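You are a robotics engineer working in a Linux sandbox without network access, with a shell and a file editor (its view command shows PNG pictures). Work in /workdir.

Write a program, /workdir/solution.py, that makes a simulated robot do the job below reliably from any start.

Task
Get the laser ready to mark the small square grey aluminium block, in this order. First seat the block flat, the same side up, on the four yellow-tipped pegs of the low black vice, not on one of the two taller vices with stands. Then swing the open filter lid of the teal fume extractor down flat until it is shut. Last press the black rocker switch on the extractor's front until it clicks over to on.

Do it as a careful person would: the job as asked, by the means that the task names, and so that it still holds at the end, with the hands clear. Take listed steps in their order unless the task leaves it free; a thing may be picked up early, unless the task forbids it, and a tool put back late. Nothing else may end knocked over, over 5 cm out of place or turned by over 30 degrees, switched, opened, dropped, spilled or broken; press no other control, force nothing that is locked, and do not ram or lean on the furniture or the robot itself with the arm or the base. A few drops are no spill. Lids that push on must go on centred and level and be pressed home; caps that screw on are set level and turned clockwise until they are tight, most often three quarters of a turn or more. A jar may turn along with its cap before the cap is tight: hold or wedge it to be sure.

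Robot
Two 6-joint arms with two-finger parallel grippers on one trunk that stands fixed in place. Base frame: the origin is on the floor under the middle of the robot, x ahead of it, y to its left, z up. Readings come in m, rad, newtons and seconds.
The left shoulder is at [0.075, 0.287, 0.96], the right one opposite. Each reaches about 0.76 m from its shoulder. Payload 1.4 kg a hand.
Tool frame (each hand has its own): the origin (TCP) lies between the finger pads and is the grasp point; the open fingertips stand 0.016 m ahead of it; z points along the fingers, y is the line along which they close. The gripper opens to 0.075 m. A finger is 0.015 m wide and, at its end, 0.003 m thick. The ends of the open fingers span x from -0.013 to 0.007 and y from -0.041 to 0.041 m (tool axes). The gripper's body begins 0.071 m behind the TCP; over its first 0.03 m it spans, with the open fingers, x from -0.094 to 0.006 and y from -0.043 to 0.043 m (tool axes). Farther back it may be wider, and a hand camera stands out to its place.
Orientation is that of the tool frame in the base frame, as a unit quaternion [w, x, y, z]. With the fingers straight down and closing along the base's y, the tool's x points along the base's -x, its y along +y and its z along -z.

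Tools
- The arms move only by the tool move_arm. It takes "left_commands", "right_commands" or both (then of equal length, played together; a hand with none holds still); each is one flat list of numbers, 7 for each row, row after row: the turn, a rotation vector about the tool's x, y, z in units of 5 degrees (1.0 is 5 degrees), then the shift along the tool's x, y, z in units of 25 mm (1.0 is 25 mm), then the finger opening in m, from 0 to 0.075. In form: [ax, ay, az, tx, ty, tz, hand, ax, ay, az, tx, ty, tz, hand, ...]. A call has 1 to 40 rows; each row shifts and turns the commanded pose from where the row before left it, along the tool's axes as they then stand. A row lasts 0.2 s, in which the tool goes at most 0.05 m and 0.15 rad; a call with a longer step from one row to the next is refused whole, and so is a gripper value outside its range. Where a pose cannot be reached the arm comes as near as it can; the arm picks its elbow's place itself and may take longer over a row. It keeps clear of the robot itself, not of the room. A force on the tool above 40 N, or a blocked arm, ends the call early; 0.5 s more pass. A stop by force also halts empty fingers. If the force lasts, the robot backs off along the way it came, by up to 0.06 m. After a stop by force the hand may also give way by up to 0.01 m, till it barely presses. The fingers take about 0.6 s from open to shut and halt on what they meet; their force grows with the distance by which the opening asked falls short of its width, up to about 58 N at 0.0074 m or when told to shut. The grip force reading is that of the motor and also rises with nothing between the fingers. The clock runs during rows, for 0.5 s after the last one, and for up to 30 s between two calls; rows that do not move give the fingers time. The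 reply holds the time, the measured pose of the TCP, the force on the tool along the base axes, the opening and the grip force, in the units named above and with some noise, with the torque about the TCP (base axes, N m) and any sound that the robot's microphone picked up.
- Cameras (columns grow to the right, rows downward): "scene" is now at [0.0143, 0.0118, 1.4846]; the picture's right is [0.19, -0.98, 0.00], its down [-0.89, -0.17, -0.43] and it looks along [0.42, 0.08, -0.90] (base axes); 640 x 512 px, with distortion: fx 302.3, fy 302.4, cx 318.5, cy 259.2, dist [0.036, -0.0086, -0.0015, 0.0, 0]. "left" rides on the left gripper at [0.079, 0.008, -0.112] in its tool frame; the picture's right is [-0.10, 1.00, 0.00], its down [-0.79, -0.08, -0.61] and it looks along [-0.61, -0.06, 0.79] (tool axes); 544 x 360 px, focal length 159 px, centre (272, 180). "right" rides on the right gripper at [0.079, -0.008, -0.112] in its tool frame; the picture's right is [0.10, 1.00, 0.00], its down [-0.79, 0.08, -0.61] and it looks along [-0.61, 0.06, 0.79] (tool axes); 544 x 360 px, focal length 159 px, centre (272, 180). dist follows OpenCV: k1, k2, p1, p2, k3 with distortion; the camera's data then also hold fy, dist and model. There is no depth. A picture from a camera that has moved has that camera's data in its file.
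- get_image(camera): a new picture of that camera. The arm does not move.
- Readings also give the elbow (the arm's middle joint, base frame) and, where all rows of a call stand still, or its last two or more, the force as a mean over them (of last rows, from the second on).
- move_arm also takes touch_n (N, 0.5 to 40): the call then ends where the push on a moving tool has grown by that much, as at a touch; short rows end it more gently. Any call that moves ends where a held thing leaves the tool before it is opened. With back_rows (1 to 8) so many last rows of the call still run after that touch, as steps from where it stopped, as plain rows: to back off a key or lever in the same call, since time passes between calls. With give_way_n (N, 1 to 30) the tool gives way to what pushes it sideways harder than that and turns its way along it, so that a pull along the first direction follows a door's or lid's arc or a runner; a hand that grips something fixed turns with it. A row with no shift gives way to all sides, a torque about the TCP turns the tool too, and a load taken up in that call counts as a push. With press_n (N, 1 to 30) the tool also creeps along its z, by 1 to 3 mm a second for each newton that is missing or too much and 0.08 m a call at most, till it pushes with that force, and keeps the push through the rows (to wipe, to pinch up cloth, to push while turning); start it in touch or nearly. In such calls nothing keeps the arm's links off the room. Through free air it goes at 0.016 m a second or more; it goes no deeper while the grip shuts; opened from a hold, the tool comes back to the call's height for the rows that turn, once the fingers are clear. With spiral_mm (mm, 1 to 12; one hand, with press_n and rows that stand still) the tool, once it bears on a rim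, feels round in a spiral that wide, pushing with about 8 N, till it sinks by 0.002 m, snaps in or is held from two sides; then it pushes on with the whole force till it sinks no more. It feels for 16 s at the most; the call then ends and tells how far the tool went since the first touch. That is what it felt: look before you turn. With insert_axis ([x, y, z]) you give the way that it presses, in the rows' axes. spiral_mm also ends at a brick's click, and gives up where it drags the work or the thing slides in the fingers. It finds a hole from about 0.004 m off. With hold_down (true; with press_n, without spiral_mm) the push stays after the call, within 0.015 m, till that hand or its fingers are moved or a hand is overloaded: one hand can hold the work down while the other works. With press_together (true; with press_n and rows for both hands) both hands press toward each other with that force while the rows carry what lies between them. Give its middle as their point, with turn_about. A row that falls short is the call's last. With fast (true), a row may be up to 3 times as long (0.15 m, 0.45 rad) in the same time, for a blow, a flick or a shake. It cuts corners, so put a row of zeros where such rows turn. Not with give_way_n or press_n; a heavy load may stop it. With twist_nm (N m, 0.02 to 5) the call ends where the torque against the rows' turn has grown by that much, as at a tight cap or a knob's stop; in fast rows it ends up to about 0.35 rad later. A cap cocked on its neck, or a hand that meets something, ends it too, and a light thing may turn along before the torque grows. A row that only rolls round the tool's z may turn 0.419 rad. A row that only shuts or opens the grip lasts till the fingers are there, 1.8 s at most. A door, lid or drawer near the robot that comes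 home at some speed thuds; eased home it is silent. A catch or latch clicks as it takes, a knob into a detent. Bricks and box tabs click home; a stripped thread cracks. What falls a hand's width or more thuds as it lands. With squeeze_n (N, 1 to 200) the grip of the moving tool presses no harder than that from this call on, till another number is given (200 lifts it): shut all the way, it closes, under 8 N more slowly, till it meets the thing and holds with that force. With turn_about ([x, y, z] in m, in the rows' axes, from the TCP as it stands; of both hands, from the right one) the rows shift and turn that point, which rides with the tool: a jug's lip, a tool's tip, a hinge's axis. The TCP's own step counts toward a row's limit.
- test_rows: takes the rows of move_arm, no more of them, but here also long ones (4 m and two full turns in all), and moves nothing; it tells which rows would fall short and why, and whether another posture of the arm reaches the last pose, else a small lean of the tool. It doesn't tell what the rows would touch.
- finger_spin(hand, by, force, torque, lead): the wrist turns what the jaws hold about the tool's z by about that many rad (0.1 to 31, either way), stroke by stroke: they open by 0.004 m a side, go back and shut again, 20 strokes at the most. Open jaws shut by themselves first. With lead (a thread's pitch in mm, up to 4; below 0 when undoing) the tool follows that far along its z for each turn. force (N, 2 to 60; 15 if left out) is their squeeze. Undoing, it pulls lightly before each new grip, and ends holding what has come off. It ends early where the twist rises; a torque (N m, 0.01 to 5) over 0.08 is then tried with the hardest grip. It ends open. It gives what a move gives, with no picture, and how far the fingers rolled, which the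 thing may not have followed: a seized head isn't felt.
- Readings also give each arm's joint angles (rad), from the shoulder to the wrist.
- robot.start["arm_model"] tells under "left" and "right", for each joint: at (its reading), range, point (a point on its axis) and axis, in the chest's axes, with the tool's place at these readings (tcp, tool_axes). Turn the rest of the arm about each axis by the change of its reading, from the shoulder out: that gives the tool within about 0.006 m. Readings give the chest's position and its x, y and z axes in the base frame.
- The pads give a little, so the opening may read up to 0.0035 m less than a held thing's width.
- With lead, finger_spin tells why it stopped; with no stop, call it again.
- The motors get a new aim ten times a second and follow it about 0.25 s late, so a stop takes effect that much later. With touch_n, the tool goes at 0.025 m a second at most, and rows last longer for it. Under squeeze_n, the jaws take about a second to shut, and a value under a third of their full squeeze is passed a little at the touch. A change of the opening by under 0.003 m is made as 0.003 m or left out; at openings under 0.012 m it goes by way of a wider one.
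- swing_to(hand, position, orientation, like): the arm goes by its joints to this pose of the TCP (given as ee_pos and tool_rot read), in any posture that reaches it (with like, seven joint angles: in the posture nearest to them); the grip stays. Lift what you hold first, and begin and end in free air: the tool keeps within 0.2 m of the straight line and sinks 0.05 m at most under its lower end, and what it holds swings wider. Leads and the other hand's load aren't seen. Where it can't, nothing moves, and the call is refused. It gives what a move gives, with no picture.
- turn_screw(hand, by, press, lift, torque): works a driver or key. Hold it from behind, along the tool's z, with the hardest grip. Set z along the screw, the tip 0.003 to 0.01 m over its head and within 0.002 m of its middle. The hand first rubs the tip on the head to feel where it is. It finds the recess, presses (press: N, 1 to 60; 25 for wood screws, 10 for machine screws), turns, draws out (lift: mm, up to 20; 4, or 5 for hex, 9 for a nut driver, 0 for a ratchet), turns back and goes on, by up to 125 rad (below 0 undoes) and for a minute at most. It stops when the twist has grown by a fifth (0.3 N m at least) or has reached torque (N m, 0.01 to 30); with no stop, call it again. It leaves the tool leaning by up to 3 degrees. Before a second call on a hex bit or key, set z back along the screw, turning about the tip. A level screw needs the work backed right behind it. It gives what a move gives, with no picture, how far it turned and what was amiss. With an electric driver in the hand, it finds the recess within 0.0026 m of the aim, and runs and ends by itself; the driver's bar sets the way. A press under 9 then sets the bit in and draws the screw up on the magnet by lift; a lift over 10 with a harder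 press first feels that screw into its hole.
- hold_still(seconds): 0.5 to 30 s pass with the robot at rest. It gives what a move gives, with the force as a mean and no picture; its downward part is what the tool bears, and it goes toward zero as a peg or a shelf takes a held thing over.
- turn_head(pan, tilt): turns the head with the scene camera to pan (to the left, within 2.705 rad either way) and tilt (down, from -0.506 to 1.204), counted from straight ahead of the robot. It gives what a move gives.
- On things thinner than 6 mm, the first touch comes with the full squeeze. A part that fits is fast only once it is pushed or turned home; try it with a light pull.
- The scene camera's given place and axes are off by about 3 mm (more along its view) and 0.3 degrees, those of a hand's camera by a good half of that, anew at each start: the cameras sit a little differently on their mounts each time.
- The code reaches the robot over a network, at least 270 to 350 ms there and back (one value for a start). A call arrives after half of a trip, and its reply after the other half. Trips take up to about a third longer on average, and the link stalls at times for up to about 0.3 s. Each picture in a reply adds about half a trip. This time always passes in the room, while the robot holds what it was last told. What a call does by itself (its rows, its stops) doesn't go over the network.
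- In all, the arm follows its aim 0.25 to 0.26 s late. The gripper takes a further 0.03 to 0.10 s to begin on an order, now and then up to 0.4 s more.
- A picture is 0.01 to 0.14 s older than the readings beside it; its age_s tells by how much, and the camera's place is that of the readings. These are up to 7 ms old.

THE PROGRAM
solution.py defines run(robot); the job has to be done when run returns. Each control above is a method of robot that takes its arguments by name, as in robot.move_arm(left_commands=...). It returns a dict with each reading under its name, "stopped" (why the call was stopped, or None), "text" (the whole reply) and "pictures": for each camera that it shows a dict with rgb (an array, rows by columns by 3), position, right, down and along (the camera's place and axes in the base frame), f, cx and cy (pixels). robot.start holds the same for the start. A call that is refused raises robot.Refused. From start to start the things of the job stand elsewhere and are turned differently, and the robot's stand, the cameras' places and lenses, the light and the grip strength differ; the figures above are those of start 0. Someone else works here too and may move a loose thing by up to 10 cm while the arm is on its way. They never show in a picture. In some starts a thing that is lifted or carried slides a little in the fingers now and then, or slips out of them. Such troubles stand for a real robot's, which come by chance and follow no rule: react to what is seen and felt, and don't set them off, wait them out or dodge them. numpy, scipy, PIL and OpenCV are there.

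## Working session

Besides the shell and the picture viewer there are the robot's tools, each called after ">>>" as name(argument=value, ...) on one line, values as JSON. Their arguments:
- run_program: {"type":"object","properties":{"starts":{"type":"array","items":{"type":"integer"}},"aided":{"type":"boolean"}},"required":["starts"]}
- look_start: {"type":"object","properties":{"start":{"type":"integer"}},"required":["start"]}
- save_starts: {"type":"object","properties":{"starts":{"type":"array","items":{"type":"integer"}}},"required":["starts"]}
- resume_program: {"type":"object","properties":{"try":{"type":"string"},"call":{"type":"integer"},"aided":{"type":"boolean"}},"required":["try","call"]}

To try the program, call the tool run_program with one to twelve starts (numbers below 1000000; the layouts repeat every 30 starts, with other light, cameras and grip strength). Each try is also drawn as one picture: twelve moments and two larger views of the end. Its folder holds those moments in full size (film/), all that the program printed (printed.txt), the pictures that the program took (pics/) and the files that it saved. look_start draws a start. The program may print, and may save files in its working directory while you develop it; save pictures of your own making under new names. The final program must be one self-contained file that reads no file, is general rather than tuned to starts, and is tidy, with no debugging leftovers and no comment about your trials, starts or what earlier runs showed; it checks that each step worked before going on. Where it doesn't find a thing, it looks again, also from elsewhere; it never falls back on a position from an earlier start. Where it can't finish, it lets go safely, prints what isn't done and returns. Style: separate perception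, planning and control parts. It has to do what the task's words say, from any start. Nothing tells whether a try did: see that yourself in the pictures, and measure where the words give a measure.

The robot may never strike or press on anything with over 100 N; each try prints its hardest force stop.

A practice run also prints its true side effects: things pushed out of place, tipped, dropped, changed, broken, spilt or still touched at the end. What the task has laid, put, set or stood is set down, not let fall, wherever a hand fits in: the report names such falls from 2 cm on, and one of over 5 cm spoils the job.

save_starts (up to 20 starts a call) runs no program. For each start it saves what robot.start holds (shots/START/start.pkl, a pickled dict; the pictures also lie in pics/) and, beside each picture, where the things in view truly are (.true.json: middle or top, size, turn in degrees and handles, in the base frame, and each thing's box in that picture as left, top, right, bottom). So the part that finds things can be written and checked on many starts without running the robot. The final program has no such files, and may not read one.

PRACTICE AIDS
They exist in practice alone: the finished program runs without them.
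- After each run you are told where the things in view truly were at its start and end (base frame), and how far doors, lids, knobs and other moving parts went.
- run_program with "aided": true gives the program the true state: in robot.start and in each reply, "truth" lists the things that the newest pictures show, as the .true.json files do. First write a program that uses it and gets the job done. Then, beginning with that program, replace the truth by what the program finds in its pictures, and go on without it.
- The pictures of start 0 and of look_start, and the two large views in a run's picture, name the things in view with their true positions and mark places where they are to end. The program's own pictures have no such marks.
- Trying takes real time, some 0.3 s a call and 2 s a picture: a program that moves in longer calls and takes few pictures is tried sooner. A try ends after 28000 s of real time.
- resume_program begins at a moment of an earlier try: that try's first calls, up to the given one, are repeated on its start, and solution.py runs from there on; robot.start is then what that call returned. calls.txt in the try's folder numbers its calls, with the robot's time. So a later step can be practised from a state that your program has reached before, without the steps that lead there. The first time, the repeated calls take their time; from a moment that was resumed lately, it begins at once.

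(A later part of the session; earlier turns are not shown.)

```bash
cd /workdir; cat src/15_kin.py src/20_view.py src/22_fit.py
```

```text
class Kinematics:
    """Joint angles, link frames and bulk of one arm; all methods take stacks.

    The nine errors are by how much the arm truly differs from what its motors read:
    an offset for each joint, then a shift of the whole.
    """

    def __init__(self, hand, start):
        model = start['arm_model'][hand]
        self.limits = np.delete(vec(*model['range']), 2, 0)
        self.mount = pose(vec(*start['chest position']) + vec(*model['point'][0]) * (1, 1, 0))
        mirror = -1 if hand == 'left' else 1
        self.signs = vec(mirror, 1, 1, 1, mirror, mirror)
        self.errors = np.zeros(9)

    def links(self, joints, more_errors=0):
        errors = self.errors + more_errors
        angles = (joints + errors[..., :6] - JOINT_ZERO) * self.signs
        frames, frame = [], pose(errors[..., 6:]) @ self.mount
        for index, (axis, point) in enumerate(zip(JOINT_AXES, JOINT_POINTS)):
            frame = frame @ pose(point, angles[..., index, None] * axis) @ pose(-point)
            frames.append(frame)
        return frames

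    def tool(self, joints, more_errors=0):
        return self.links(joints, more_errors)[-1] @ TOOL_AT_ZERO

    def levers(self, joints, point):
        """How a point (base frame) that rides on the tool moves with each joint: 6 x 3."""
        frames = self.links(joints)
        return vec(*(sign * np.cross(frame[:3, :3] @ axis, point - place(frame, pivot))
                     for frame, axis, pivot, sign in zip(frames, JOINT_AXES, JOINT_POINTS, self.signs)))

    def solve(self, tools):
        """Elbow-up joint angles for tool poses; NaN where a pose is out of reach."""
        hand = inverse(pose(self.errors[6:]) @ self.mount) @ tools @ inverse(TOOL_AT_ZERO)
        wrist = place(hand, JOINT_POINTS[4])
        swing = np.arctan2(wrist[..., 1], wrist[..., 0])
        axes = (upright(0, 0, 0, -swing) @ hand)[..., :3, :3]
        bend = -np.arcsin(np.clip(axes[..., 1, 0], -1, 1))
        pitch = np.arctan2(-axes[..., 2, 0], axes[..., 0, 0])
        roll = np.arctan2(-axes[..., 1, 2], axes[..., 1, 1])
        upper, fore, neck = np.diff(JOINT_POINTS[1:5], axis=0)
        ahead = np.hypot(wrist[..., 0], wrist[..., 1]) - JOINT_POINTS[1, 0] - neck[0] * np.cos(pitch)
        up = wrist[..., 2] + neck[0] * np.sin(pitch)
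        first, second = np.linalg.norm(upper), np.linalg.norm(fore)
        cosine = (ahead ** 2 + up ** 2 - first ** 2 - second ** 2) / (2 * first * second)
        fold = np.arccos(np.where(np.abs(cosine) < 0.97, cosine, np.nan))
        shoulder = (np.arctan2(ahead, up)
                    - np.arctan2(second * np.sin(fold), first + second * np.cos(fold)))
        elbow = fold - np.arctan2(fore[0], fore[2])
        angles = np.stack([swing, shoulder, elbow, pitch - shoulder - elbow, bend, roll], -1)
        return angles * self.signs + JOINT_ZERO - self.errors[:6]

    def slack(self, joints):
        """How far the nearest joint is from its stop; -1 where there is no solution."""
        room = np.minimum(joints - self.limits[:, 0], self.limits[:, 1] - joints).min(-1)
        return np.nan_to_num(room, nan=-1.0)

    def parts(self, joints, opening):
        """Centres and radii of the balls that cover each rigid part of the arm."""
        frames = self.links(np.nan_to_num(joints))
        tool = frames[-1] @ TOOL_AT_ZERO
        finger = vec(*FINGER_BALLS) + (0, opening / 2, 0, 0)
        parts = [(frames[link], vec(*balls)) for link, balls in LINK_BALLS.items()]
        parts += [(tool, balls) for balls in (vec(*CAMERA_BALLS), vec(*PALM_BALLS),
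                                              finger, finger * (1, -1, 1, 1))]
        return {name: (place(frame, balls[:, :3]), balls[:, 3])
                for name, (frame, balls) in zip(PART_NAMES, parts)}


def distances(boxes, points):
    """Signed distance from each point to each box; the boxes make the last axis."""
    frames = np.float32([inverse(box.frame) for box in boxes])
    flat = np.float32(points).reshape(-1, 3)
    x, y, z = (np.abs(flat @ frames[:, axis, :3].T + frames[:, axis, 3])
               - np.float32([box.half[axis] for box in boxes]) for axis in range(3))
    outside = np.sqrt(np.maximum(x, 0) ** 2 + np.maximum(y, 0) ** 2 + np.maximum(z, 0) ** 2)
    inside = np.minimum(np.maximum(np.maximum(x, y), z), 0)
    return (outside + inside).reshape(np.shape(points)[:-1] + (len(boxes),))

# =============================================================================
# Perception: pictures, and how well a thing's outline fits them
# =============================================================================

EDGE_NOISE = 1.2  # pixels; generous, since the errors along an edge go together


def contrast(edges, steps):
    """How clearly each step in colour, inside less outside, marks its edge point."""
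    tinted = np.einsum('knc,nc->kn', steps, edges.tints)
    if not edges.sheens.any():
        return tinted
    return np.maximum(tinted, edges.sheens * np.abs(steps.mean(-1)))


class View:
    """One picture, with the robot's own parts blanked out."""

    def __init__(self, picture):
        self.rgb = np.asarray(picture['rgb'], np.float32)
        self.rgb = self.rgb / (np.percentile(self.rgb[::4, ::4].mean(-1), 90) + 10)
        axes = np.column_stack([picture['right'], picture['down'], picture['along']])
        self.frame = pose(picture['position'], Rotation.from_matrix(axes).as_rotvec())
        self.focal = (picture['f'], picture.get('fy', picture['f']))
        self.centre = (picture['cx'] - 0.5, picture['cy'] - 0.5)
        self.distortion = tuple(picture.get('dist', (0, 0, 0, 0, 0)))
        self.clear = np.zeros(self.rgb.shape[:2], np.uint8)
        self.clear[3:-3, 3:-3] = 1
        self._blurred = {}

    def pixels(self, points):
        """Where points, given in the camera's axes, show; far outside if they don't."""
        depth = np.maximum(points[..., 2], 1e-3)
        x, y = points[..., 0] / depth, points[..., 1] / depth
        if any(self.distortion):
            k1, k2, p1, p2, k3 = self.distortion
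            square = np.minimum(x * x + y * y, 3)
            gain = 1 + square * (k1 + square * (k2 + square * k3)) + 2 * (p1 * y + p2 * x)
            x, y = x * gain + p2 * square, y * gain + p1 * square
        return np.stack([x * self.focal[0] + self.centre[0], y * self.focal[1] + self.centre[1]], -1)

    def blank(self, points):
        """Leave out the hull of these points, given in the camera's axes."""
        ahead = points[points[:, 2] > 0.01]
        if len(ahead) > 2:
            corners = np.clip(self.pixels(ahead), -5000, 5000).astype(np.int32)
            cv2.fillConvexPoly(self.clear, cv2.convexHull(corners), 0)

    def shows(self, pixels):
        return cv2.remap(self.clear, np.float32(pixels), None, cv2.INTER_NEAREST) > 0

    def colours(self, pixels, blur):
        if blur not in self._blurred:
            self._blurred[blur] = cv2.GaussianBlur(self.rgb, (0, 0), blur)
        return cv2.remap(self._blurred[blur], np.float32(pixels), None, cv2.INTER_LINEAR,
                         borderMode=cv2.BORDER_REPLICATE)

    def trace(self, edges, frames):
        """For a stack of a thing's poses in the camera's axes: where its edge points show,
        which way is outward there, and how much picture each of them stands for."""
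        frames = np.float32(frames)
        points = place(frames, edges.points)
        pixels = self.pixels(points)
        run = self.pixels(place(frames, edges.points + edges.runs)) - pixels
        length = np.hypot(run[..., 0], run[..., 1]) + 1e-9
        eyes = origin(inverse(frames))
        first, second = (eyes @ normals.T > np.sum(normals * edges.points, -1)
                         for normals in edges.normals.swapaxes(0, 1))
        outward = np.stack([-run[..., 1], run[..., 0]], -1) / np.where(first, length, -length)[..., None]
        seen = np.where(edges.sheens > 0, first | second, first != second)
        seen &= (points[..., 2] > 0.02) & self.shows(pixels)
        return pixels, outward, seen * np.minimum(length / 4, 1)

    def agreement(self, edges, frames, width, wanted=1):
        """Between -1 and 1 for each pose: does the picture step where the outline runs?"""
        results = []
        for chunk in np.array_split(frames, 1 + len(frames) * len(edges.points) // 200000):
            pixels, outward, weight = self.trace(edges, chunk)
            step = (self.colours(pixels - width * outward, width * 0.6)
                    - self.colours(pixels + width * outward, width * 0.6))
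            results.append(np.sum(weight * np.tanh(contrast(edges, step)), 1) / (weight.sum(1) + wanted))
        return np.concatenate(results)

    def find_steps(self, edges, frame, reach):
        """Per edge point: the nearest clear step across the outline, within reach pixels."""
        pixels, outward, weight = (values[0] for values in self.trace(edges, frame[None]))
        offsets = spread(reach + 2, 0.5)
        profile = self.colours(pixels + offsets[:, None, None] * outward, 0.7)
        steps, offsets = contrast(edges, profile[:-6] - profile[6:]).T, offsets[3:-3]
        peaks = (steps[:, 1:-1] >= steps[:, :-2]) & (steps[:, 1:-1] > steps[:, 2:])
        merit = peaks * np.tanh(steps[:, 1:-1] / 2) * (1 - 0.5 * (offsets[1:-1] / reach) ** 2)
        best = merit.argmax(1) + 1
        before, top, after = (steps[np.arange(len(best)), best + k] for k in (-1, 0, 1))
        offset = offsets[best] + 0.25 * (after - before) / np.maximum(2 * top - before - after, 1e-6)
        found = pixels + np.clip(offset, -reach, reach)[:, None] * outward
        strength = (merit.max(1) > 0) * np.clip(np.tanh(top) * 1.5 - 0.3, 0, 1)
        return found, outward, weight * self.shows(found[None])[0], strength

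    def metal_likeness(self, points, frames):
        """Between 0 and 1 for each pose: do these points show one even, cool grey?"""
        results = []
        for chunk in np.array_split(frames, 1 + len(frames) // 20000):
            pixels = self.pixels(place(chunk, points))
            colours, seen = self.colours(pixels, 0.7), self.shows(pixels)
            light = colours.mean(-1) + 0.01
            redness = colours @ vec(1, -0.5, -0.5) / light
            count = np.maximum(seen.sum(1), 1)
            uneven = light / (np.sum(light * seen, 1, keepdims=True) / count[:, None] + 0.01) - 1
            misfit = (((np.abs(redness + 0.17) - 0.17).clip(0) / 0.1) ** 2
                      + ((np.abs(light - 0.73) - 0.33).clip(0) / 0.12) ** 2 + (uneven / 0.25) ** 2)
            results.append(np.sum(seen * np.exp(-misfit), 1) / count)
        return np.concatenate(results)


class Placement:
    """Where something rigid is believed to be. Its six errors are a shift along the base
    axes and a turn about its own origin."""

    def __init__(self, frame, sigmas):
        self.frame = frame
        self.covariance = np.diag(np.square(sigmas))

    def posed(self, errors):
        unturned = pose(-origin(self.frame)) @ self.frame
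        return pose(origin(self.frame) + errors[..., :3], errors[..., 3:]) @ unturned

    def accept(self, errors, covariance):
        self.frame, self.covariance = self.posed(errors), covariance

    def loosen(self, sigmas):
        self.covariance = self.covariance + np.diag(np.square(sigmas))


class HandCamera:
    """Where a hand's camera is believed to be. What the pictures teach goes into the
    errors of the arm's kinematics."""

    def __init__(self, kinematics, joints):
        self.kinematics, self.joints, self.mount = kinematics, joints, np.eye(4)
        levers = kinematics.levers(joints, origin(kinematics.tool(joints)))
        turns = np.radians([0.7, 0.7, 0.7, 2.8, 1.3, 2.2])[:, None] * np.hstack([np.eye(6), -levers])
        self.covariance = turns.T @ turns + np.diag([0] * 6 + [0.007 ** 2] * 3)

    def move_to(self, joints, mount):
        travel = min(np.abs(joints - self.joints).max(), 1)
        drift = np.r_[np.radians([0.1, 0.1, 0.1, 0.3, 0.3, 0.3]), [0.001] * 3] * (0.5 + 1.5 * travel)
        self.covariance = self.covariance + np.diag(drift ** 2)
        self.joints, self.mount = joints, mount

    def posed(self, errors):
        return self.kinematics.tool(self.joints, errors) @ self.mount

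    @property
    def frame(self):
        return self.posed(np.zeros(9))

    def accept(self, errors, covariance):
        self.kinematics.errors = self.kinematics.errors + errors
        self.covariance = covariance


def doubt(sideways, height, tilt_degrees, yaw_degrees):
    tilt, yaw = np.radians([tilt_degrees, yaw_degrees])
    return vec(sideways, sideways, height, tilt, tilt, yaw)


DRAWS = np.vstack([np.zeros(9), np.random.default_rng(0).normal(size=(799, 9))])


def climb(score, candidates, scatter, widths, keep=16, tries=40):
    """Follow the best candidates uphill while the picture is read ever more finely.
    Gives the summits and their scores, best first."""
    seeds = candidates[np.argsort(-score(candidates, widths[0]))[:keep]]
    for level, width in enumerate(widths):
        around = seeds[:, None] + DRAWS[:tries, :len(scatter)] @ scatter.T * 0.65 ** level
        merits = score(around.reshape(-1, len(scatter)), width).reshape(len(seeds), -1)
        seeds, merits = around[np.arange(len(seeds)), merits.argmax(1)], merits.max(1)
    order = np.argsort(-merits)
    return seeds[order], merits[order]


def in_sight(edges, frame, eye, boxes):
    """The edge points of a thing that no box hides from the eye."""
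    points = place(frame, edges.points)
    keep = np.ones(len(points), bool)
    for box, distance in zip(boxes, distances(boxes, points).T):
        start, ends = place(inverse(box.frame), eye), place(inverse(box.frame), points)
        rays = ends - start + 1e-9
        first, second = (-box.half - start) / rays, (box.half - start) / rays
        enters, leaves = np.minimum(first, second).max(1), np.maximum(first, second).min(1)
        inside = (np.minimum(leaves, 1) - enters) * np.linalg.norm(rays, axis=1)
        keep &= (enters < 0) | (inside < np.where(distance < 0.006, 0.05, 0))
    return chosen(edges, keep)


Match = namedtuple('Match', 'errors covariances supports lengths')


def match_outlines(view, camera, targets, guesses, reaches):
    """Fit the camera's pose and those of the things together, within what is known of each.

    targets are pairs of a placement and its edges; guesses are the errors to start from,
    the camera's first. A support is the share of a thing's outline that the picture confirms.
    """
    unknowns = [camera] + [placement for placement, _ in targets]
    cuts = np.cumsum([len(guess) for guess in guesses])[:-1]
    errors = np.concatenate(guesses)
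    prior = np.linalg.inv(block_diag(*(unknown.covariance for unknown in unknowns)))
    nudges = np.vstack([np.zeros(len(errors)), 1e-5 * np.eye(len(errors))])
    for reach in reaches:
        camera_errors, *thing_errors = np.split(errors + nudges, cuts, 1)
        to_camera = inverse(camera.posed(camera_errors))
        found = []
        for (placement, edges), own in zip(targets, thing_errors):
            frames = to_camera @ placement.posed(own)
            steps, outward, weight, strength = view.find_steps(edges, frames[0], reach)
            pixels = view.pixels(place(frames, edges.points))
            found.append((np.sum((pixels - steps) * outward, -1), weight, strength))
        misses, weights, strengths = (np.concatenate(column, -1) for column in zip(*found))
        slopes = (misses[1:] - misses[0]) / 1e-5
        change = np.zeros(len(errors))
        for _ in range(4):
            share = weights * strengths / (1 + ((misses[0] + change @ slopes) / (reach / 3)) ** 2)
            information = (slopes * share) @ slopes.T / EDGE_NOISE ** 2 + prior
            pull = (slopes * share) @ misses[0] / EDGE_NOISE ** 2 + prior @ errors
            change = -np.linalg.solve(information, pull)
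        errors = errors + change
    covariance = np.linalg.inv(information)
    lengths = [weight.sum() for _, weight, _ in found]
    supports = [np.sum(weight * strength * (np.abs(miss[0]) < 1.2)) / (weight.sum() + 1)
                for miss, weight, strength in found]
    return Match(np.split(errors, cuts),
                 [covariance[np.ix_(part, part)] for part in np.split(np.arange(len(errors)), cuts)],
                 supports, lengths)
```

```bash
cd /workdir; cat src/24_scene.py src/30_plan.py
```

```text
# =============================================================================
# Perception: finding the things and keeping track of them
# =============================================================================

# height: of a kind's origin over what it stands on. step, yaws: how it is searched for.
Kind = namedtuple('Kind', 'name edges solids height step yaws least_length')
STATION = Kind('laser station', STATION_EDGES, FURNITURE, 0, 0.035, np.radians(spread(75, 5)), 90)
BLOCK = Kind('aluminium block', BLOCK_EDGES, [Box('block', np.eye(4), BLOCK_HALF)],
             BLOCK_HALF[2], 0.006, np.radians(np.arange(0, 90, 18)), 15)
VICE = Kind('low vice', VICE_EDGES, VICE_SOLIDS, VICE_HEIGHT, 0.008,
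            np.radians(np.arange(-90, 90, 22.5)), 20)
EXTRACTOR = Kind('fume extractor', EXTRACTOR_EDGES, EXTRACTOR_SOLIDS, 0, 0.015,
                 np.radians(spread(60, 10)), 20)
WORK_AREA = ((-0.16, 0.16), (-0.6, 0.6))
GOOD_SUPPORT = 0.55


class Scene:
    """What is known of the room: a placement for each kind of thing found so far."""

    def __init__(self):
        self.things = {}
        self.lid_angle = LID_WIDE_OPEN

    def knows(self, kind):
        return kind.name in self.things

    def frame(self, kind):
        return self.things[kind.name][1].frame

    def note(self, kind, placement):
        self.things[kind.name] = (kind, placement)

    def forget(self, kind):
        self.things.pop(kind.name, None)

    def solids(self, without=()):
        boxes = [box.placed(placement.frame)
                 for kind, placement in self.things.values() for box in kind.solids]
        if self.knows(EXTRACTOR):
            boxes.append(LID_SOLID.placed(lid_frame(self.frame(EXTRACTOR), self.lid_angle)))
        return [box for box in boxes if box.name not in without]

    def spots(self, kind):
        """Rows of x, y, z and yaw: everywhere that a thing of this kind might stand."""
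        if kind is STATION:
            ahead, aside, yaw = grid(np.arange(0.3, 0.85, kind.step), spread(0.55, kind.step),
                                     kind.yaws).T
            return np.c_[ahead * np.cos(yaw) - aside * np.sin(yaw),
                         ahead * np.sin(yaw) + aside * np.cos(yaw), 0 * yaw + DESK_HEIGHT, yaw]
        station = self.frame(STATION)
        floor = grid(*(np.arange(*limits, kind.step) for limits in WORK_AREA))
        own = [box.name for box in kind.solids]
        points = np.vstack([place(station, np.c_[floor, np.full(len(floor), height)])
                            for height in (0, PLATE_TOP, TILE_TOP)])
        boxes = self.solids(without=own)
        points = points[(distances(boxes, points - (0, 0, 0.002)).min(1) < 0)
                        & (distances(boxes, points + (0, 0, 0.012)).min(1) > 0.008)]
        yaws = np.tile(kind.yaws + yaw_of(station), len(points))
        return np.c_[np.repeat(points + (0, 0, kind.height), len(kind.yaws), 0), yaws]


def surface_likeness(view, kind, frames):
    return view.metal_likeness(BLOCK_TOP, frames) if kind is BLOCK else np.ones(len(frames))


def search(view, eye, kind, spots):
    """The likeliest poses of a thing among the given spots, best first."""
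    edges = thinned(kind.edges, max(1, len(kind.edges.points) // (300 if kind is STATION else 50)))
    to_camera = inverse(eye)
    frames = to_camera @ upright(*spots.T)
    size = np.ptp(kind.edges.points, axis=0)[:2].mean()
    width = np.clip(0.6 * kind.step * view.focal[0] / np.median(frames[:, 2, 3].clip(0.1)), 2, 9)
    widths = np.round(np.geomspace(width, 1.5, 5), 1)
    wanted = 0.1 * len(edges.points)

    def score(rows, width):
        frames = to_camera @ upright(*rows.T)
        return view.agreement(edges, frames, width, wanted) + surface_likeness(view, kind, frames)

    scatter = np.diag([1, 1, 0, min(2 / size, 1.2 * np.diff(kind.yaws)[0] / kind.step)]) * kind.step / 2
    summits, _ = climb(score, spots, scatter, widths, keep=60)
    distinct = []
    for summit in summits:
        if all(np.linalg.norm(summit[:3] - other[:3]) > kind.step for other in distinct):
            distinct.append(summit)
    return upright(*vec(*distinct[:5]).T)


class Survey:
    """The reading of one picture: first where its camera is, then where things are."""

    def __init__(self, scene, view, camera):
        self.scene, self.view, self.camera = scene, view, camera
        self.errors = np.zeros(len(camera.covariance))
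        self.landmarks = [self._target(kind, placement) for kind, placement in scene.things.values()
                          if kind in (STATION, EXTRACTOR)]
        self.oriented = bool(self.landmarks) and self._orient()

    @property
    def eye(self):
        return self.camera.posed(self.errors)

    def _target(self, kind, placement):
        others = self.scene.solids(without=[box.name for box in kind.solids] + ['lid'])
        own = [box.placed(placement.frame) for box in kind.solids]
        return placement, in_sight(kind.edges, placement.frame, origin(self.eye), others + own)

    def _match(self, targets, reaches):
        guesses = [self.errors] + [np.zeros(6)] * len(targets)
        return match_outlines(self.view, self.camera, targets, guesses, reaches)

    def _orient(self):
        edges = thinned(joined(*(moved_edges(placement.frame, edges)
                                 for placement, edges in self.landmarks)), 3)
        root = np.linalg.cholesky(self.camera.covariance)

        def score(errors, width):
            return self.view.agreement(edges, inverse(self.camera.posed(errors)), width, 20)

        summits, _ = climb(score, 1.2 * DRAWS[:, :len(root)] @ root.T, 0.4 * root, (8, 5, 3, 2), 8)
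        self.errors = summits[0]
        match = self._match(self.landmarks, (5, 4, 3, 2, 2))
        self.errors, self.covariance = match.errors[0], match.covariances[0]
        return sum(match.lengths) > 50 and np.average(match.supports, weights=match.lengths) > GOOD_SUPPORT

    def _fit(self, kind, placement):
        """How well the picture bears a roughly placed thing out, and the match."""
        targets = [target for target in self.landmarks if target[0] is not placement]
        match = self._match(targets + [self._target(kind, placement)], (5, 4, 3, 2, 2))
        seen = inverse(self.camera.posed(match.errors[0])) @ placement.posed(match.errors[-1])
        quality = match.supports[-1] * surface_likeness(self.view, kind, seen[None])[0] ** 0.5
        return quality * min(1, match.lengths[-1] / kind.least_length), match

    def confirm(self, kind, placements):
        """Note the best of these rough placements of a thing, if it is good enough."""
        (quality, match), placement = max(((self._fit(kind, placement), placement)
                                           for placement in placements), key=lambda fit: fit[0][0])
        if quality < GOOD_SUPPORT:
            return False
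        placement.accept(match.errors[-1], match.covariances[-1])
        self.errors, self.covariance = match.errors[0], match.covariances[0]
        self.scene.note(kind, placement)
        return True

    def track(self, kind):
        """Look for a thing where it was last seen."""
        placement = self.scene.things[kind.name][1]
        placement.loosen(doubt(0.003, 0.0003, 0.05, 2))
        return self.confirm(kind, [placement])

    def find(self, kind):
        """Look for a thing everywhere."""
        frames = search(self.view, self.eye, kind, self.scene.spots(kind))
        return self.confirm(kind, [Placement(frame, doubt(kind.step, 0.0003, 0.05, 4)) for frame in frames])

    def close(self):
        """Keep what the picture has taught about its camera."""
        if self.oriented:
            self.camera.accept(self.errors, self.covariance)


# =============================================================================
# Planning: poses and paths that keep clear of the room
# =============================================================================

GRIP_POINT = vec(0, 0, 0.008)
GRIP_RISE = 0.0045
PART_MARGINS = dict(zip(PART_NAMES, (0.008, 0.008, 0.006, 0.005, 0.004, 0.003, 0, 0)))
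DICE = np.random.default_rng(1)


def pointing(yaw, pitch, roll=0):
    """Tool axes with the fingers leaning ahead from straight down by pitch; all in rad."""
    pitch = np.asarray(pitch, float)
    lean = pose(turn=np.stack([0 * pitch, np.pi - pitch, 0 * pitch], -1))
    return upright(0, 0, 0, yaw) @ lean @ upright(0, 0, 0, roll)


def aimed(axes, point, tool_point):
    """The tool pose with these axes that brings a point of the tool to a point of the room."""
    return pose(point) @ axes @ pose(-np.asarray(tool_point))


class Space:
    """The room as one arm meets it."""

    def __init__(self, kinematics, boxes, other_arm, opening, load=None):
        self.kinematics, self.opening, self.load = kinematics, opening, load
        self.boxes = boxes + TRUNK
        self.other_centres, self.other_radii = map(np.concatenate, zip(*other_arm.values()))

    def gaps(self, joints):
        """How much room each ball of the arm has; the balls make the last axis."""
        parts = self.kinematics.parts(joints, self.opening)
        centres = np.concatenate([centres for centres, _ in parts.values()], -2)
        radii = np.concatenate([radii + PART_MARGINS[name] for name, (_, radii) in parts.items()])
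        if self.load is not None:
            corners = place(self.load, grid(*np.outer(BLOCK_HALF - 0.003, (-1, 0, 1))))
            centres = np.concatenate([centres, place(self.kinematics.tool(np.nan_to_num(joints)), corners)], -2)
            radii = np.r_[radii, np.full(len(corners), 0.003)]
        nearest = distances(self.boxes, centres).min(-1)
        for centre, radius in zip(self.other_centres[:26], self.other_radii):
            nearest = np.minimum(nearest, np.linalg.norm(centres - centre, axis=-1) - radius - 0.03)
        shoulder = origin(self.kinematics.mount)
        own_base = np.linalg.norm(centres - shoulder, axis=-1) - 0.06
        own_base[..., :4] = 1
        return np.minimum(nearest, own_base) - radii

    def room(self, joints):
        """The least gap; negative also where the joints can't go."""
        return np.where(self.kinematics.slack(joints) > 0.02, self.gaps(joints).min(-1), -1)

    def cramp(self, tools):
        """A cost for each pose that grows as the arm nears things or its joints' stops."""
        joints = self.kinematics.solve(tools)
        slack = self.kinematics.slack(joints)
        costs = np.full(slack.shape, np.inf)
        able = slack > 0.05
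        if able.any():
            gaps = self.gaps(joints[able])
            costs[able] = np.exp(-gaps.clip(-0.1) / 0.004).sum(-1) + 3 * np.exp(-slack[able] / 0.08)
        return costs

    def route(self, start, goal, margin):
        """Joint angles to pass through, ending with the goal; None if no way is found."""
        ends = vec(start, goal)
        room_at_ends = self.room(ends) - 0.002

        def length(*stops):
            return np.linalg.norm(np.diff(stops, axis=0) * (1, 1, 1, 0.6, 0.6, 0.3), axis=1).sum()

        def free(first, second):
            steps = np.linspace(first, second, 2 + int(length(first, second) / 0.03))
            away = np.abs(steps[:, None] - ends).max(-1)
            return np.all(self.room(steps) >= np.minimum(margin, (room_at_ends + 0.06 * away).min(1)))

        if free(start, goal):
            return [goal]
        for scatter in (0.1, 0.2, 0.4, 0.8):
            vias = DICE.normal(start + DICE.random((400, 1)) * (goal - start), scatter)
            vias = sorted(vias[self.room(vias) >= margin], key=lambda via: length(start, via, goal))[:50]
            pairs = product([via for via in vias if free(start, via)],
                            [via for via in vias if free(via, goal)])
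            for first, second in sorted(pairs, key=lambda pair: length(start, *pair, goal))[:40]:
                if free(first, second):
                    return [first, goal] if first is second else [first, second, goal]
        return None


def resting_poses(space, joints, eye, sights):
    """Roomy poses, best first, in which the arm doesn't hide the sights from the eye."""
    swing, reach, height, pitch = grid(np.radians(spread(130, 10)), (0.14, 0.18, 0.23, 0.28),
                                       (1.0, 1.06, 1.12), np.radians([0, 25])).T
    shoulder = origin(space.kinematics.mount)
    points = np.c_[shoulder[0] + reach * np.cos(swing), shoulder[1] + reach * np.sin(swing), height]
    tools = pose(points) @ pointing(swing, pitch)
    angles = space.kinematics.solve(tools)
    roomy = (space.room(angles) > 0.04) & (space.kinematics.slack(angles) > 0.15)
    tools, angles = tools[roomy], angles[roomy]
    centres, radii = (np.concatenate(column, axis) for column, axis in zip(
        zip(*space.kinematics.parts(angles, FULL_OPENING).values()), (-2, 0)))
    rays = (sights - eye) / np.linalg.norm(sights - eye, axis=1, keepdims=True)
    off_ray = np.linalg.norm(np.cross((centres - eye)[:, :, None], rays), axis=-1)
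    hidden = (off_ray < radii[:, None] + 0.015).any(1).mean(1)
    return tools[np.argsort(8 * hidden + np.linalg.norm(angles - joints, axis=1) / 3)]


def viewpoints(space, point, yaw, distance):
    """Roomy poses from which the hand's camera sees a point past the fingertips; each
    differs from those before it."""
    turn, pitch, further = grid(np.radians(spread(75, 15)), np.radians([15, 25, 35, 45, 55]),
                                (0, 0.03, 0.06)).T
    sight = np.outer(distance + further, (0.45, 0, 1))
    tools = aimed(pointing(yaw + turn, pitch), point, sight)
    room = space.room(space.kinematics.solve(tools))
    costs = turn ** 2 + 2 * (pitch - 0.6) ** 2 + 5 * further + 40 * (0.04 - room).clip(0)
    costs[room < 0.015] = np.inf
    while np.isfinite(costs.min()):
        best = costs.argmin()
        yield tools[best]
        costs[(np.abs(turn - turn[best]) < 0.4) & (np.abs(pitch - pitch[best]) < 0.25)] = np.inf


def grip_pose(block, side, pitch):
    """The tool on a level block, closing on the faces beside the given side."""
    return aimed(pointing(yaw_of(block) + side * np.pi / 2, pitch), origin(block) + (0, 0, GRIP_RISE),
                 GRIP_POINT)


def backed_off(tools, distance):
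    """Tool poses drawn back, half along the fingers and half upward."""
    way = vec(0, 0, 1) - tools[..., :3, 2]
    return shifted(tools, distance * way / np.linalg.norm(way, axis=-1, keepdims=True))


Grip = namedtuple('Grip', 'cost side pitch opening')


def best_grip(space_with, block, seat):
    """How to take the block so that there is room both where it lies and at its seat."""
    pitches = np.radians(np.arange(0, 66, 5))
    sides = np.arange(4)[:, None]

    def cramp(frame, opening):
        tools = grip_pose(frame, sides, pitches)
        return sum(space_with(opening).cramp(backed_off(tools, way)) for way in (0, 0.025, 0.05))

    at_seat = cramp(seat, 0.056).min(0) + 2 * (pitches - 0.5) ** 2
    grips = []
    for opening in (0.048, 0.052, 0.058, 0.064):
        costs = cramp(block, opening) + at_seat + 12 * np.exp(-(opening / 2 - BLOCK_HALF[0]) / 0.004)
        side, pitch = np.unravel_index(costs.argmin(), costs.shape)
        grips.append(Grip(costs.min(), side, pitches[pitch], opening))
    return min(grips)
```

```bash
cd /workdir; cat src/40_control.py src/50_job.py; cat devhook.py dev_tail.py; cat t20.py; cat dv.py
```

```text
# =============================================================================
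# Control: the arms and the cameras
# =============================================================================

class Link:
    """The connection to the robot, with its newest readings."""

    def __init__(self, robot):
        self.robot, self.readings = robot, robot.start

    def call(self, tool, **arguments):
        reply = getattr(self.robot, tool)(**arguments)
        if 'left_ee_pos' in reply:
            self.readings = reply
        return reply


class Arm:
    """One arm. Its methods speak of where the tool truly is, as far as that is known."""

    def __init__(self, link, hand):
        self.link, self.hand = link, hand
        self.as_read = Kinematics(hand, link.readings)
        self.model = Kinematics(hand, link.readings)
        self.camera = HandCamera(self.model, self.joints)
        self.aim = self.reading
        self.opening = float(np.clip(self.width, 0, FULL_OPENING))
        self.load = None

    @property
    def joints(self):
        return np.delete(vec(*self.link.readings[self.hand + '_joint angles']), 2)

    @property
    def reading(self):
        w, x, y, z = self.link.readings[self.hand + '_tool_rot']
        return pose(self.link.readings[self.hand + '_ee_pos'], Rotation.from_quat([x, y, z, w]).as_rotvec())

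    @property
    def width(self):
        return self.link.readings[self.hand + '_opening']

    @property
    def tool(self):
        return self.model.tool(self.joints)

    def parts(self):
        return self.model.parts(self.joints, self.width)

    def joints_for(self, tool):
        joints = self.model.solve(tool)
        if np.any(self.model.slack(joints) < 0):
            raise Trouble('the %s arm cannot reach the pose that is needed' % self.hand)
        return joints

    def play(self, aims, **options):
        """Send the commanded pose through these poses, one a row. False if it was stopped."""
        for first in range(0, len(aims), 40):
            rows = []
            for aim in aims[first:first + 40]:
                rows += [*(turn_between(self.aim, aim) / np.radians(5)),
                         *(origin(inverse(self.aim) @ aim) / 0.025), self.opening]
                self.aim = aim
            commands = {self.hand + '_commands': [float(value) for value in rows]}
            if self.link.call('move_arm', **commands, **options)['stopped']:
                self.aim = self.reading
                return False
        return True

    def glide(self, joints, step=0.025, **options):
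        """Send the motors' aim through these joint angles, at most step metres a row."""
        aims = [self.aim]
        for aim in self.as_read.tool(vec(*joints)):
            aims += list(line_between(aims[-1], aim, step, 5 * step))
        return self.play(aims[1:], **options)

    def follow(self, route, step=0.025):
        """Go along a route through free air, with a short halt at each corner."""
        stops, dense = [self.joints, *route], []
        for start, end in zip(stops, stops[1:]):
            probes = self.model.tool(np.linspace(start, end, 9))
            travel = np.sum([gap_between(*pair) for pair in zip(probes, probes[1:])], 0)
            dense += [*np.linspace(start, end, 2 + int(max(travel[0], travel[1] / 5) / step * 1.15))[1:], end]
        went = self.glide(dense, step)
        miss, turn = gap_between(self.tool, self.model.tool(route[-1]))
        return went and miss < 0.02 and turn < 0.1

    def lag(self):
        """By how much each joint's aim lies beyond its reading."""
        return np.nan_to_num(self.as_read.solve(self.aim) - self.joints).clip(-0.03, 0.03)

    def slide_to(self, tool, step=0.01, lead=0):
        """Go straight to a pose; lead is added to the joints' aim to make up for their lag."""
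        return self.glide(self.joints_for(line_between(self.tool, tool, step, 5 * step)) + lead, 2 * step)

    def settle(self, tool, within=0.001, tries=4):
        """Nudge the aim until the tool, which trails it, has come to a pose nearby."""
        goal = self.joints_for(tool)
        for _ in range(tries):
            miss, turn = gap_between(self.tool, tool)
            if miss < within and turn < 12 * within:
                break
            self.glide([goal + self.lag()])
        return gap_between(self.tool, tool)[0]

    def grip(self, opening):
        self.opening = opening
        self.play([self.aim] * 3)


class Eyes:
    """Takes pictures and has them read."""

    BALL_SKIN = vec(*(way / np.linalg.norm(way) for way in grid(*[(-1, 0, 1)] * 3) if way.any()))

    def __init__(self, link, arms, scene):
        self.link, self.arms, self.scene = link, arms, scene
        self.head_place = vec(*link.readings['pictures']['scene']['position'])
        self.station_pan = None

    def view(self, camera):
        view = View(self.link.call('get_image', camera=camera)['pictures'][camera])
        for arm in self.arms:
            own = arm.hand == camera
            for name, (centres, radii) in arm.as_read.parts(arm.joints, arm.width).items():
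                if not (own and name == 'camera'):
                    skin = centres[:, None] + self.BALL_SKIN * (radii[:, None, None] + (0.001 if own else 0.01))
                    view.blank(place(inverse(view.frame), skin.reshape(-1, 3)))
        return view

    def from_head(self, pan, tilt):
        self.link.call('turn_head', pan=float(np.clip(pan, -2.7, 2.7)), tilt=float(np.clip(tilt, -0.5, 1.2)))
        view = self.view('scene')
        return Survey(self.scene, view, Placement(view.frame, doubt(0.003, 0.004, 0.3, 0.3)))

    def from_hand(self, arm):
        view = self.view(arm.hand)
        arm.camera.move_to(arm.joints, inverse(arm.reading) @ view.frame)
        return Survey(self.scene, view, arm.camera)


# =============================================================================
# The job
# =============================================================================

HEAD_TILT = 0.9
HEAD_SWEEP = ((0, 0), (0.45, -0.1), (-0.45, -0.1), (0, 0.2), (1.0, 0), (-1.0, 0))


class Job:
    """Ties perception, planning and control together for the three steps."""

    def __init__(self, robot):
        self.link = Link(robot)
        self.scene = Scene()
        self.arms = [Arm(self.link, hand) for hand in ('left', 'right')]
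        self.eyes = Eyes(self.link, self.arms, self.scene)

    # ---- Getting about

    def other(self, arm):
        return self.arms[arm is self.arms[0]]

    def space(self, arm, opening=None, without=()):
        return Space(arm.model, self.scene.solids(without), self.other(arm).parts(),
                     arm.opening if opening is None else opening, arm.load)

    def travel(self, arm, tool, margin):
        """Go to a pose through free air. False if there is no way."""
        route = self.space(arm).route(arm.joints, arm.joints_for(tool), margin)
        if route is None:
            return False
        if not arm.follow(route):
            raise Trouble('the %s arm met something on its way' % arm.hand)
        return True

    def rest(self, arm):
        """Draw an arm back to where it neither touches nor hides anything."""
        sights = place(self.scene.frame(STATION),
                       grid((-0.15, -0.05, 0.05), np.arange(-0.42, 0.35, 0.04), (0.02,)))
        for tool in resting_poses(self.space(arm), arm.joints, self.eyes.head_place, sights)[:6]:
            if self.travel(arm, tool, 0.03):
                return
        raise Trouble('there is no free way back for the %s arm' % arm.hand)

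    # ---- Looking

    def head_surveys(self):
        """Readings of the head's picture: toward the station first, then all round."""
        pan = self.link.readings['head pan, tilt'][0]
        if self.eyes.station_pan is not None:
            pan = self.eyes.station_pan
        for more_pan, more_tilt in HEAD_SWEEP:
            yield self.eyes.from_head(pan + more_pan, HEAD_TILT + more_tilt)

    def find_station(self):
        self.scene.forget(STATION)
        for survey in self.head_surveys():
            if survey.find(STATION):
                frame = self.scene.frame(STATION)
                self.scene.note(STATION, Placement(frame, doubt(1e-4, 1e-4, 0.01, 0.01)))
                self.eyes.station_pan = np.arctan2(frame[1, 3] - 0.1, frame[0, 3])
                return survey
        raise Trouble('the laser station is nowhere to be seen')

    def get_bearings(self):
        self.find_station()
        for arm in self.arms:
            self.rest(arm)
        self.find_station()
        for survey in self.head_surveys():
            missing = [kind for kind in (EXTRACTOR, VICE, BLOCK)
                       if not self.scene.knows(kind) and not (survey.oriented and survey.find(kind))]
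            if not missing:
                return
        raise Trouble('could not find the ' + missing[0].name)

    def look(self, arm, *kinds):
        """Take a picture with the hand. True if it shows all of these things."""
        survey = self.eyes.from_hand(arm)
        found = survey.oriented and all([survey.find(kind) for kind in kinds])
        survey.close()
        return found

    def inspect(self, arm, point, *kinds, distance=0.1):
        """Look at a point from one side after another until these things are seen."""
        tools = viewpoints(self.space(arm), point, yaw_of(self.scene.frame(STATION)), distance)
        return any(self.travel(arm, tool, 0.025) and self.look(arm, *kinds) for tool in islice(tools, 4))

    # ---- The block

    def seat(self):
        return self.scene.frame(VICE) @ pose((0, 0, BLOCK_HALF[2]))

    def plan_grip(self, arm):
        return best_grip(lambda opening: self.space(arm, opening, ['block']),
                         self.scene.frame(BLOCK), self.seat())

    def pick_up(self, arm):
        if not self.inspect(arm, origin(self.scene.frame(BLOCK)), BLOCK):
            raise Trouble('block not seen')
        grip = self.plan_grip(arm)
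        print(grip)
        planned = self.scene.frame(BLOCK)
        arm.opening = grip.opening
        if not self.travel(arm, backed_off(grip_pose(planned, grip.side, grip.pitch), 0.045), 0.012):
            raise Trouble('no way to the block')
        self.look(arm, BLOCK)
        block = self.scene.frame(BLOCK)
        side = grip.side + round((yaw_of(planned) - yaw_of(block)) / (np.pi / 2))
        tool = grip_pose(block, side, grip.pitch)
        arm.slide_to(backed_off(tool, 0.022))
        arm.settle(backed_off(tool, 0.022), 0.0015)
        self.look(arm, BLOCK)
        block = self.scene.frame(BLOCK)
        tool = grip_pose(block, side, grip.pitch)
        arm.slide_to(tool, 0.005, arm.lag())
        arm.settle(tool, 0.0015, 2)
        self.look(arm, BLOCK)
        arm.grip(0)
        arm.load = inverse(arm.tool) @ block
        self.scene.forget(BLOCK)
        self.look(arm)
        arm.slide_to(backed_off(arm.tool, 0.035))
        self.look(arm)
        return grip

    def put_down(self, arm, grip):
        def tools():
            return self.seat() @ upright(0, 0, 0, np.arange(4) * np.pi / 2) @ inverse(arm.load)
        space = self.space(arm, 0.056)
        space.load = None
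        side = sum(space.cramp(backed_off(tools(), way)) for way in (0, 0.025, 0.05)).argmin()
        if not self.travel(arm, shifted(tools()[side], (0, 0, 0.018)), 0.012):
            raise Trouble('no way to the vice')
        self.look(arm, VICE)
        arm.slide_to(shifted(tools()[side], (0, 0, 0.008)))
        arm.settle(shifted(tools()[side], (0, 0, 0.008)))
        self.look(arm, VICE)
        arm.settle(shifted(tools()[side], (0, 0, 0.006)))
        arm.slide_to(shifted(tools()[side], (0, 0, -0.002)), 0.003, arm.lag())
        self.look(arm, VICE)
        arm.grip(0.056)
        arm.load = None
        self.look(arm, VICE)
        arm.slide_to(backed_off(arm.tool, 0.05))
        self.look(arm, VICE)

    def seat_block(self):
        arm = min(self.arms, key=self.plan_grip)
        grip = self.pick_up(arm)
        self.put_down(arm, grip)
        self.rest(arm)


def run(robot):
    job = Job(robot)
    try:
        job.get_bearings()
        job.seat_block()
    except Trouble as trouble:
        print('Not done:', trouble)
"""Development-only logging around the solution."""
import numpy as np, pickle, time, cv2, os, traceback, re, sys
np.set_printoptions(precision=4, suppress=True, linewidth=220)
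def install(G):
    g=type('g',(),G); L=dict(n=0,log=[],job=None,truth={},surveys=[])
    mm=lambda v:np.round(np.asarray(v)*1000,1); dg=lambda v:np.round(np.degrees(v),1)
    def wrap(cls,name,after=None,before=None):
        f=getattr(cls,name,None)
        if f is None: return
        def w(self,*a,**k):
            if before: before(self,*a,**k)
            r=f(self,*a,**k)
            if after: after(self,r,*a,**k)
            return r
        setattr(cls,name,w)
    def note_truth(r):
        for t in r.get('truth') or []: L['truth'][t['name']]=t
    def call(self,r,tool,**k):
        L['n']+=1; note_truth(r)
        L['log'].append(dict(r,tool=tool,args=k))
        snd=[l for l in re.split(r'\n|(?<=[.])\s',r['text']) if re.search('sound|click|thud|heard|microphone',l,re.I)]
        if r.get('stopped') or snd: print('   !!',L['n'],tool,r.get('stopped'),snd)
    wrap(G['Link'],'call',call)
    def play(self,r,aims,**k):
        D=np.linalg.inv(aims[-1])@self.reading; T=self.tool
        print(' %3d %s rows %d tool %s lag %s %s F %s w %.1f/%.0fN'%(L['n'],self.hand[0],len(aims),mm(T[:3,3]),mm(self.reading[:3,3]-aims[-1][:3,3]),dg(G['turn_between'](aims[-1],self.reading)),self.link.readings[self.hand+'_ft_force'],self.width*1000,self.link.readings[self.hand+'_finger_force']))
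    wrap(G['Arm'],'play',play)
    wrap(G['Arm'],'settle',lambda s,r,tool,*a,**k:print('     settled',mm(s.tool[:3,3]-tool[:3,3]),dg(G['turn_between'](tool,s.tool))))
    mo=G['match_outlines']
    def match(view,camera,targets,guesses,reaches):
        M=mo(view,camera,targets,guesses,reaches); L['match']=M
        C=np.linalg.inv(camera.posed(M.errors[0]))
        view.dbg=getattr(view,'dbg',{})
        for (p,e),er,su in zip(targets,M.errors[1:],M.supports): view.dbg[id(p)]=(e,C@p.posed(er),su)
        return M
    G['match_outlines']=match
    def sinit(self,r,scene,view,camera):
        M=L.get('match'); view.id=str(L['n']); view.cam='scene' if any(view.distortion) else 'hand'; L['surveys'].append(view)
        if self.landmarks:
            sh=self.eye[:3,3]-camera.frame[:3,3]
            if hasattr(camera,'kinematics'): sh=(self.eye@np.linalg.inv(camera.mount))[:3,3]-(camera.frame@np.linalg.inv(camera.mount))[:3,3]
            print(' %3d PIC %s oriented %s sup %s len %s corr %s %s'%(L['n'],view.cam,self.oriented,np.round(M.supports,2),np.round(M.lengths),mm(sh),dg(G['turn_between'](camera.frame,self.eye))))
    wrap(G['Survey'],'__init__',sinit)
    names={'aluminium block':'aluminium block','low vice':'flat peg vice pegs','fume extractor':'extractor switch','laser station':'white backing tile'}
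    def fit(self,r,kind,placement):
        q,M=r; F=placement.posed(M.errors[-1]); L.setdefault('fits',[]).append((q,M.supports[-1],M.lengths[-1],F,placement))
    wrap(G['Survey'],'_fit',fit)
    def confirm(self,r,kind,placements,*a,**k):
        fits=sorted(L.pop('fits'),key=lambda f:-f[0]); q,su,ln,F,_=fits[0]; t=L['truth'].get(names.get(kind.name)); e=''
        for f in fits[1:]: self.view.dbg.pop(id(f[4]),None)
        if t:
            d=F[:2,3]-np.array(t.get('pivot',t.get('centre',t.get('top'))))[:2]
            if kind.name=='laser station': L['off']=d
            e='| off %s'%mm(d-L.get('off',0)*(kind.name!='laser station'))+(' yaw %.1f'%((np.degrees(G['yaw_of'](F))-t['yaw']+45)%90-45) if 'yaw' in t else '')
        print('       %s %s q %.2f sup %.2f len %.0f at %s yaw %.1f tilt %.1f %s %s'%('ok ' if r else 'NO ',kind.name,q,su,ln,mm(F[:3,3]),np.degrees(G['yaw_of'](F)),np.degrees(np.arccos(min(1,F[2,2]))),e,'next %s'%np.round([f[0] for f in fits[1:3]],2) if fits[1:] else ''))
    wrap(G['Survey'],'confirm',confirm)
    for cls in [c for c in G.values() if isinstance(c,type) and c.__name__ in('Job','Crew','BlockStep','LidStep','SwitchStep')]:
        for name,f in list(vars(cls).items()):
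            if callable(f) and not name.startswith('_') and name not in('other','space','seat','head_surveys','plan_grip','travel','look'):
                wrap(cls,name,lambda s,r,*a,_n=name,**k:print('<-',_n,r if isinstance(r,(bool,float,np.floating,np.bool_,str)) else '') if r is not None else None,lambda s,*a,_n=name,**k:print('->',_n,'cpu %.1f'%time.process_time()))
    wrap(G['Space'],'route',lambda s,r,a,b,m:print('     route',None if r is None else len(r),'room',mm(s.room(np.array([a,b])))))
    run=G['run']
    def logged(robot):
        L['log'].append(robot.start); note_truth(robot.start)
        try: run(robot)
        except Exception: traceback.print_exc(file=sys.stdout)
        finally:
            print('END cpu %.1f'%time.process_time())
            pickle.dump(L['log'],open('log.pkl','wb'))
            pickle.dump([(v.id,v.cam,v.clear,[(tuple(e),F,s) for e,F,s in getattr(v,'dbg',{}).values()]) for v in L['surveys']],open('fits.pkl','wb'))
    return logged


# ---------------- DEV ----------------
import sys as _sys; _sys.path.insert(0, '/workdir')
import importlib, devhook; importlib.reload(devhook)
run = devhook.install(globals())
# block search on all saved pictures that show it
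from dv import *
import time
def things(s,c): return json.load(open(f'shots/{s}/pics/000_{c}.true.json'))['things']
views=[]
for s in range(30):
    st=pickle.load(open(f'shots/{s}/start.pkl','rb'))
    B=[t for c in('scene','left','right') for t in things(s,c) if t['name']=='aluminium block']
    views+=[(v,B[0]) for v in views_of([st],s,f's{s}') if v['cam']!='right' and B]
log=pickle.load(open('runs/007_start0/log.pkl','rb'))
for v in views_of(log,0,'007'):
    i=int(v['id'].split(':')[1])
    if i>5: views.append((v,dict(centre=[0.358,0.334,0.76],yaw=75) if i<11 else dict(centre=[0.44,0.372,0.76],yaw=77)))
for v,B in views:
    w=mkview(v); t0=time.time()
    sc=Scene(); sc.note(STATION,Placement(w.world@S_W,doubt(1e-4,1e-4,.01,.01))); sc.note(VICE,Placement(w.world@V_W,doubt(1e-3,1e-4,.01,.01))); sc.note(EXTRACTOR,Placement(w.world@E_W,doubt(1e-3,1e-4,.01,.01)))
    if v['cam']=='scene': c=Placement(w.frame,doubt(.003,.004,.3,.3))
    else: h=v['cam']; c=HandCamera(Kinematics(h,START),w.q[h]); c.move_to(w.q[h],inverse(KIN[h].tool(w.q[h]))@w.frame)
    sv=Survey(sc,w,c); Tb=upright(*B['centre'],np.radians(B['yaw']))
    vis=w.shows(w.pixels(place(inverse(sv.eye)@Tb,BLOCK_TOP))[None]).mean()
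    fr=search(w,sv.eye,BLOCK,sc.spots(BLOCK)); P=[Placement(f,doubt(.006,.0003,.05,4)) for f in fr]
    R=sorted([(q,m.lengths[-1],p.posed(m.errors[-1])) for p in P for q,m in [sv._fit(BLOCK,p)]],key=lambda r:-r[0])
    err=[np.linalg.norm(r[2][:3,3]-Tb[:3,3])*1000 for r in R]
    fa=[r for r,e in zip(R,err) if e>8]
    print('%-14s or %d vis %.1f'%(v['id'],sv.oriented,vis),'q %.2f len %2.0f err %5.1f yaw %5.1f'%(R[0][0],R[0][1],err[0],np.degrees(wrapped(yaw_of(R[0][2])-yaw_of(Tb),np.pi/2))),'false %.2f'%fa[0][0] if fa else '',(place(inverse(w.world@S_W),fa[0][2][:3,3])*1000).round() if fa and fa[0][0]>0.5 else '','t %.1f'%(time.time()-t0))
from viz import *
import sol
from sol import *
START=pickle.load(open('/workdir/shots/0/start.pkl','rb'))
KIN={h:Kinematics(h,START) for h in('left','right')}
DIRS=grid(*[(-1,0,1)]*3); DIRS=DIRS[DIRS.any(1)]; DIRS=DIRS/np.linalg.norm(DIRS,axis=1,keepdims=True)
def T(R,p):
    M=np.eye(4); M[:3,:3]=R; M[:3,3]=p; return M
def mkview(v):
    """View with given (erroneous) pose in base frame; .true = SfM pose in base; .world = W->base"""
    W=T(v['W'],v['t']); G=W@T(v.get('R0',v['R']),v.get('p0',v['p']))
    pic=dict(rgb=v['rgb'],position=G[:3,3],right=G[:3,0],down=G[:3,1],along=G[:3,2],f=v['fx'],fy=v['fy'],cx=v['cx'],cy=v['cy'],dist=v['dist'])
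    w=View(pic); w.world=W; w.true=W@T(v['R'],v['p']); w.id=v['id']; w.cam=v['cam']; w.v=v
    w.q={h:np.delete(v['q'][h],2) for h in KIN}
    for h in KIN:
        for n,(c,r) in KIN[h].parts(w.q[h],v['op'][h]).items():
            own=h==v['cam']
            if own and n=='camera': continue
            w.blank(place(inverse(w.frame),(c[:,None]+DIRS*(r[:,None,None]+(0.001 if own else 0.01))).reshape(-1,3)))
    return w
S_W=upright(0.492,0.156,0.75,0); E_W=upright(0.529,-0.163,0.75,np.radians(-5)); V_W=upright(0.42,0.224,0.838,0)
def overlay(w,items,s=2,crop=None,reach=3,gamma=0.75):
    """items: (edges, frame in camera axes)"""
    im=np.clip(w.rgb*0.8,0,1)**gamma*255; im=im*np.where(w.clear[...,None]>0,1,0.6); im=cv2.resize(im[...,::-1].astype(np.uint8),None,fx=s,fy=s,interpolation=cv2.INTER_CUBIC)
    for it in items:
        e,F=it[:2]
        px,out,wt=(a[0] for a in w.trace(e,F[None])); f,_,wt2,st=w.find_steps(e,F,reach)
        for p,a,b,g in zip(px,wt,st,f):
            if a>0: cv2.circle(im,tuple((((p+0.5)*s-0.5)*16).astype(int)),20,(255,0,255) if b>0.3 else (0,0,255),-1,cv2.LINE_AA,4)
    if crop is not None:
        c,sz=crop; c=(np.array(c)*s).astype(int); im=cv2.getRectSubPix(im,(int(sz[0]*s),int(sz[1]*s)),tuple(map(float,c)))
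    if getattr(w,'cam','scene')!='scene': im=im[::-1,::-1].copy()
    cv2.putText(im,getattr(w,'id',''),(4,14),0,0.5,(0,255,0)); return im
```

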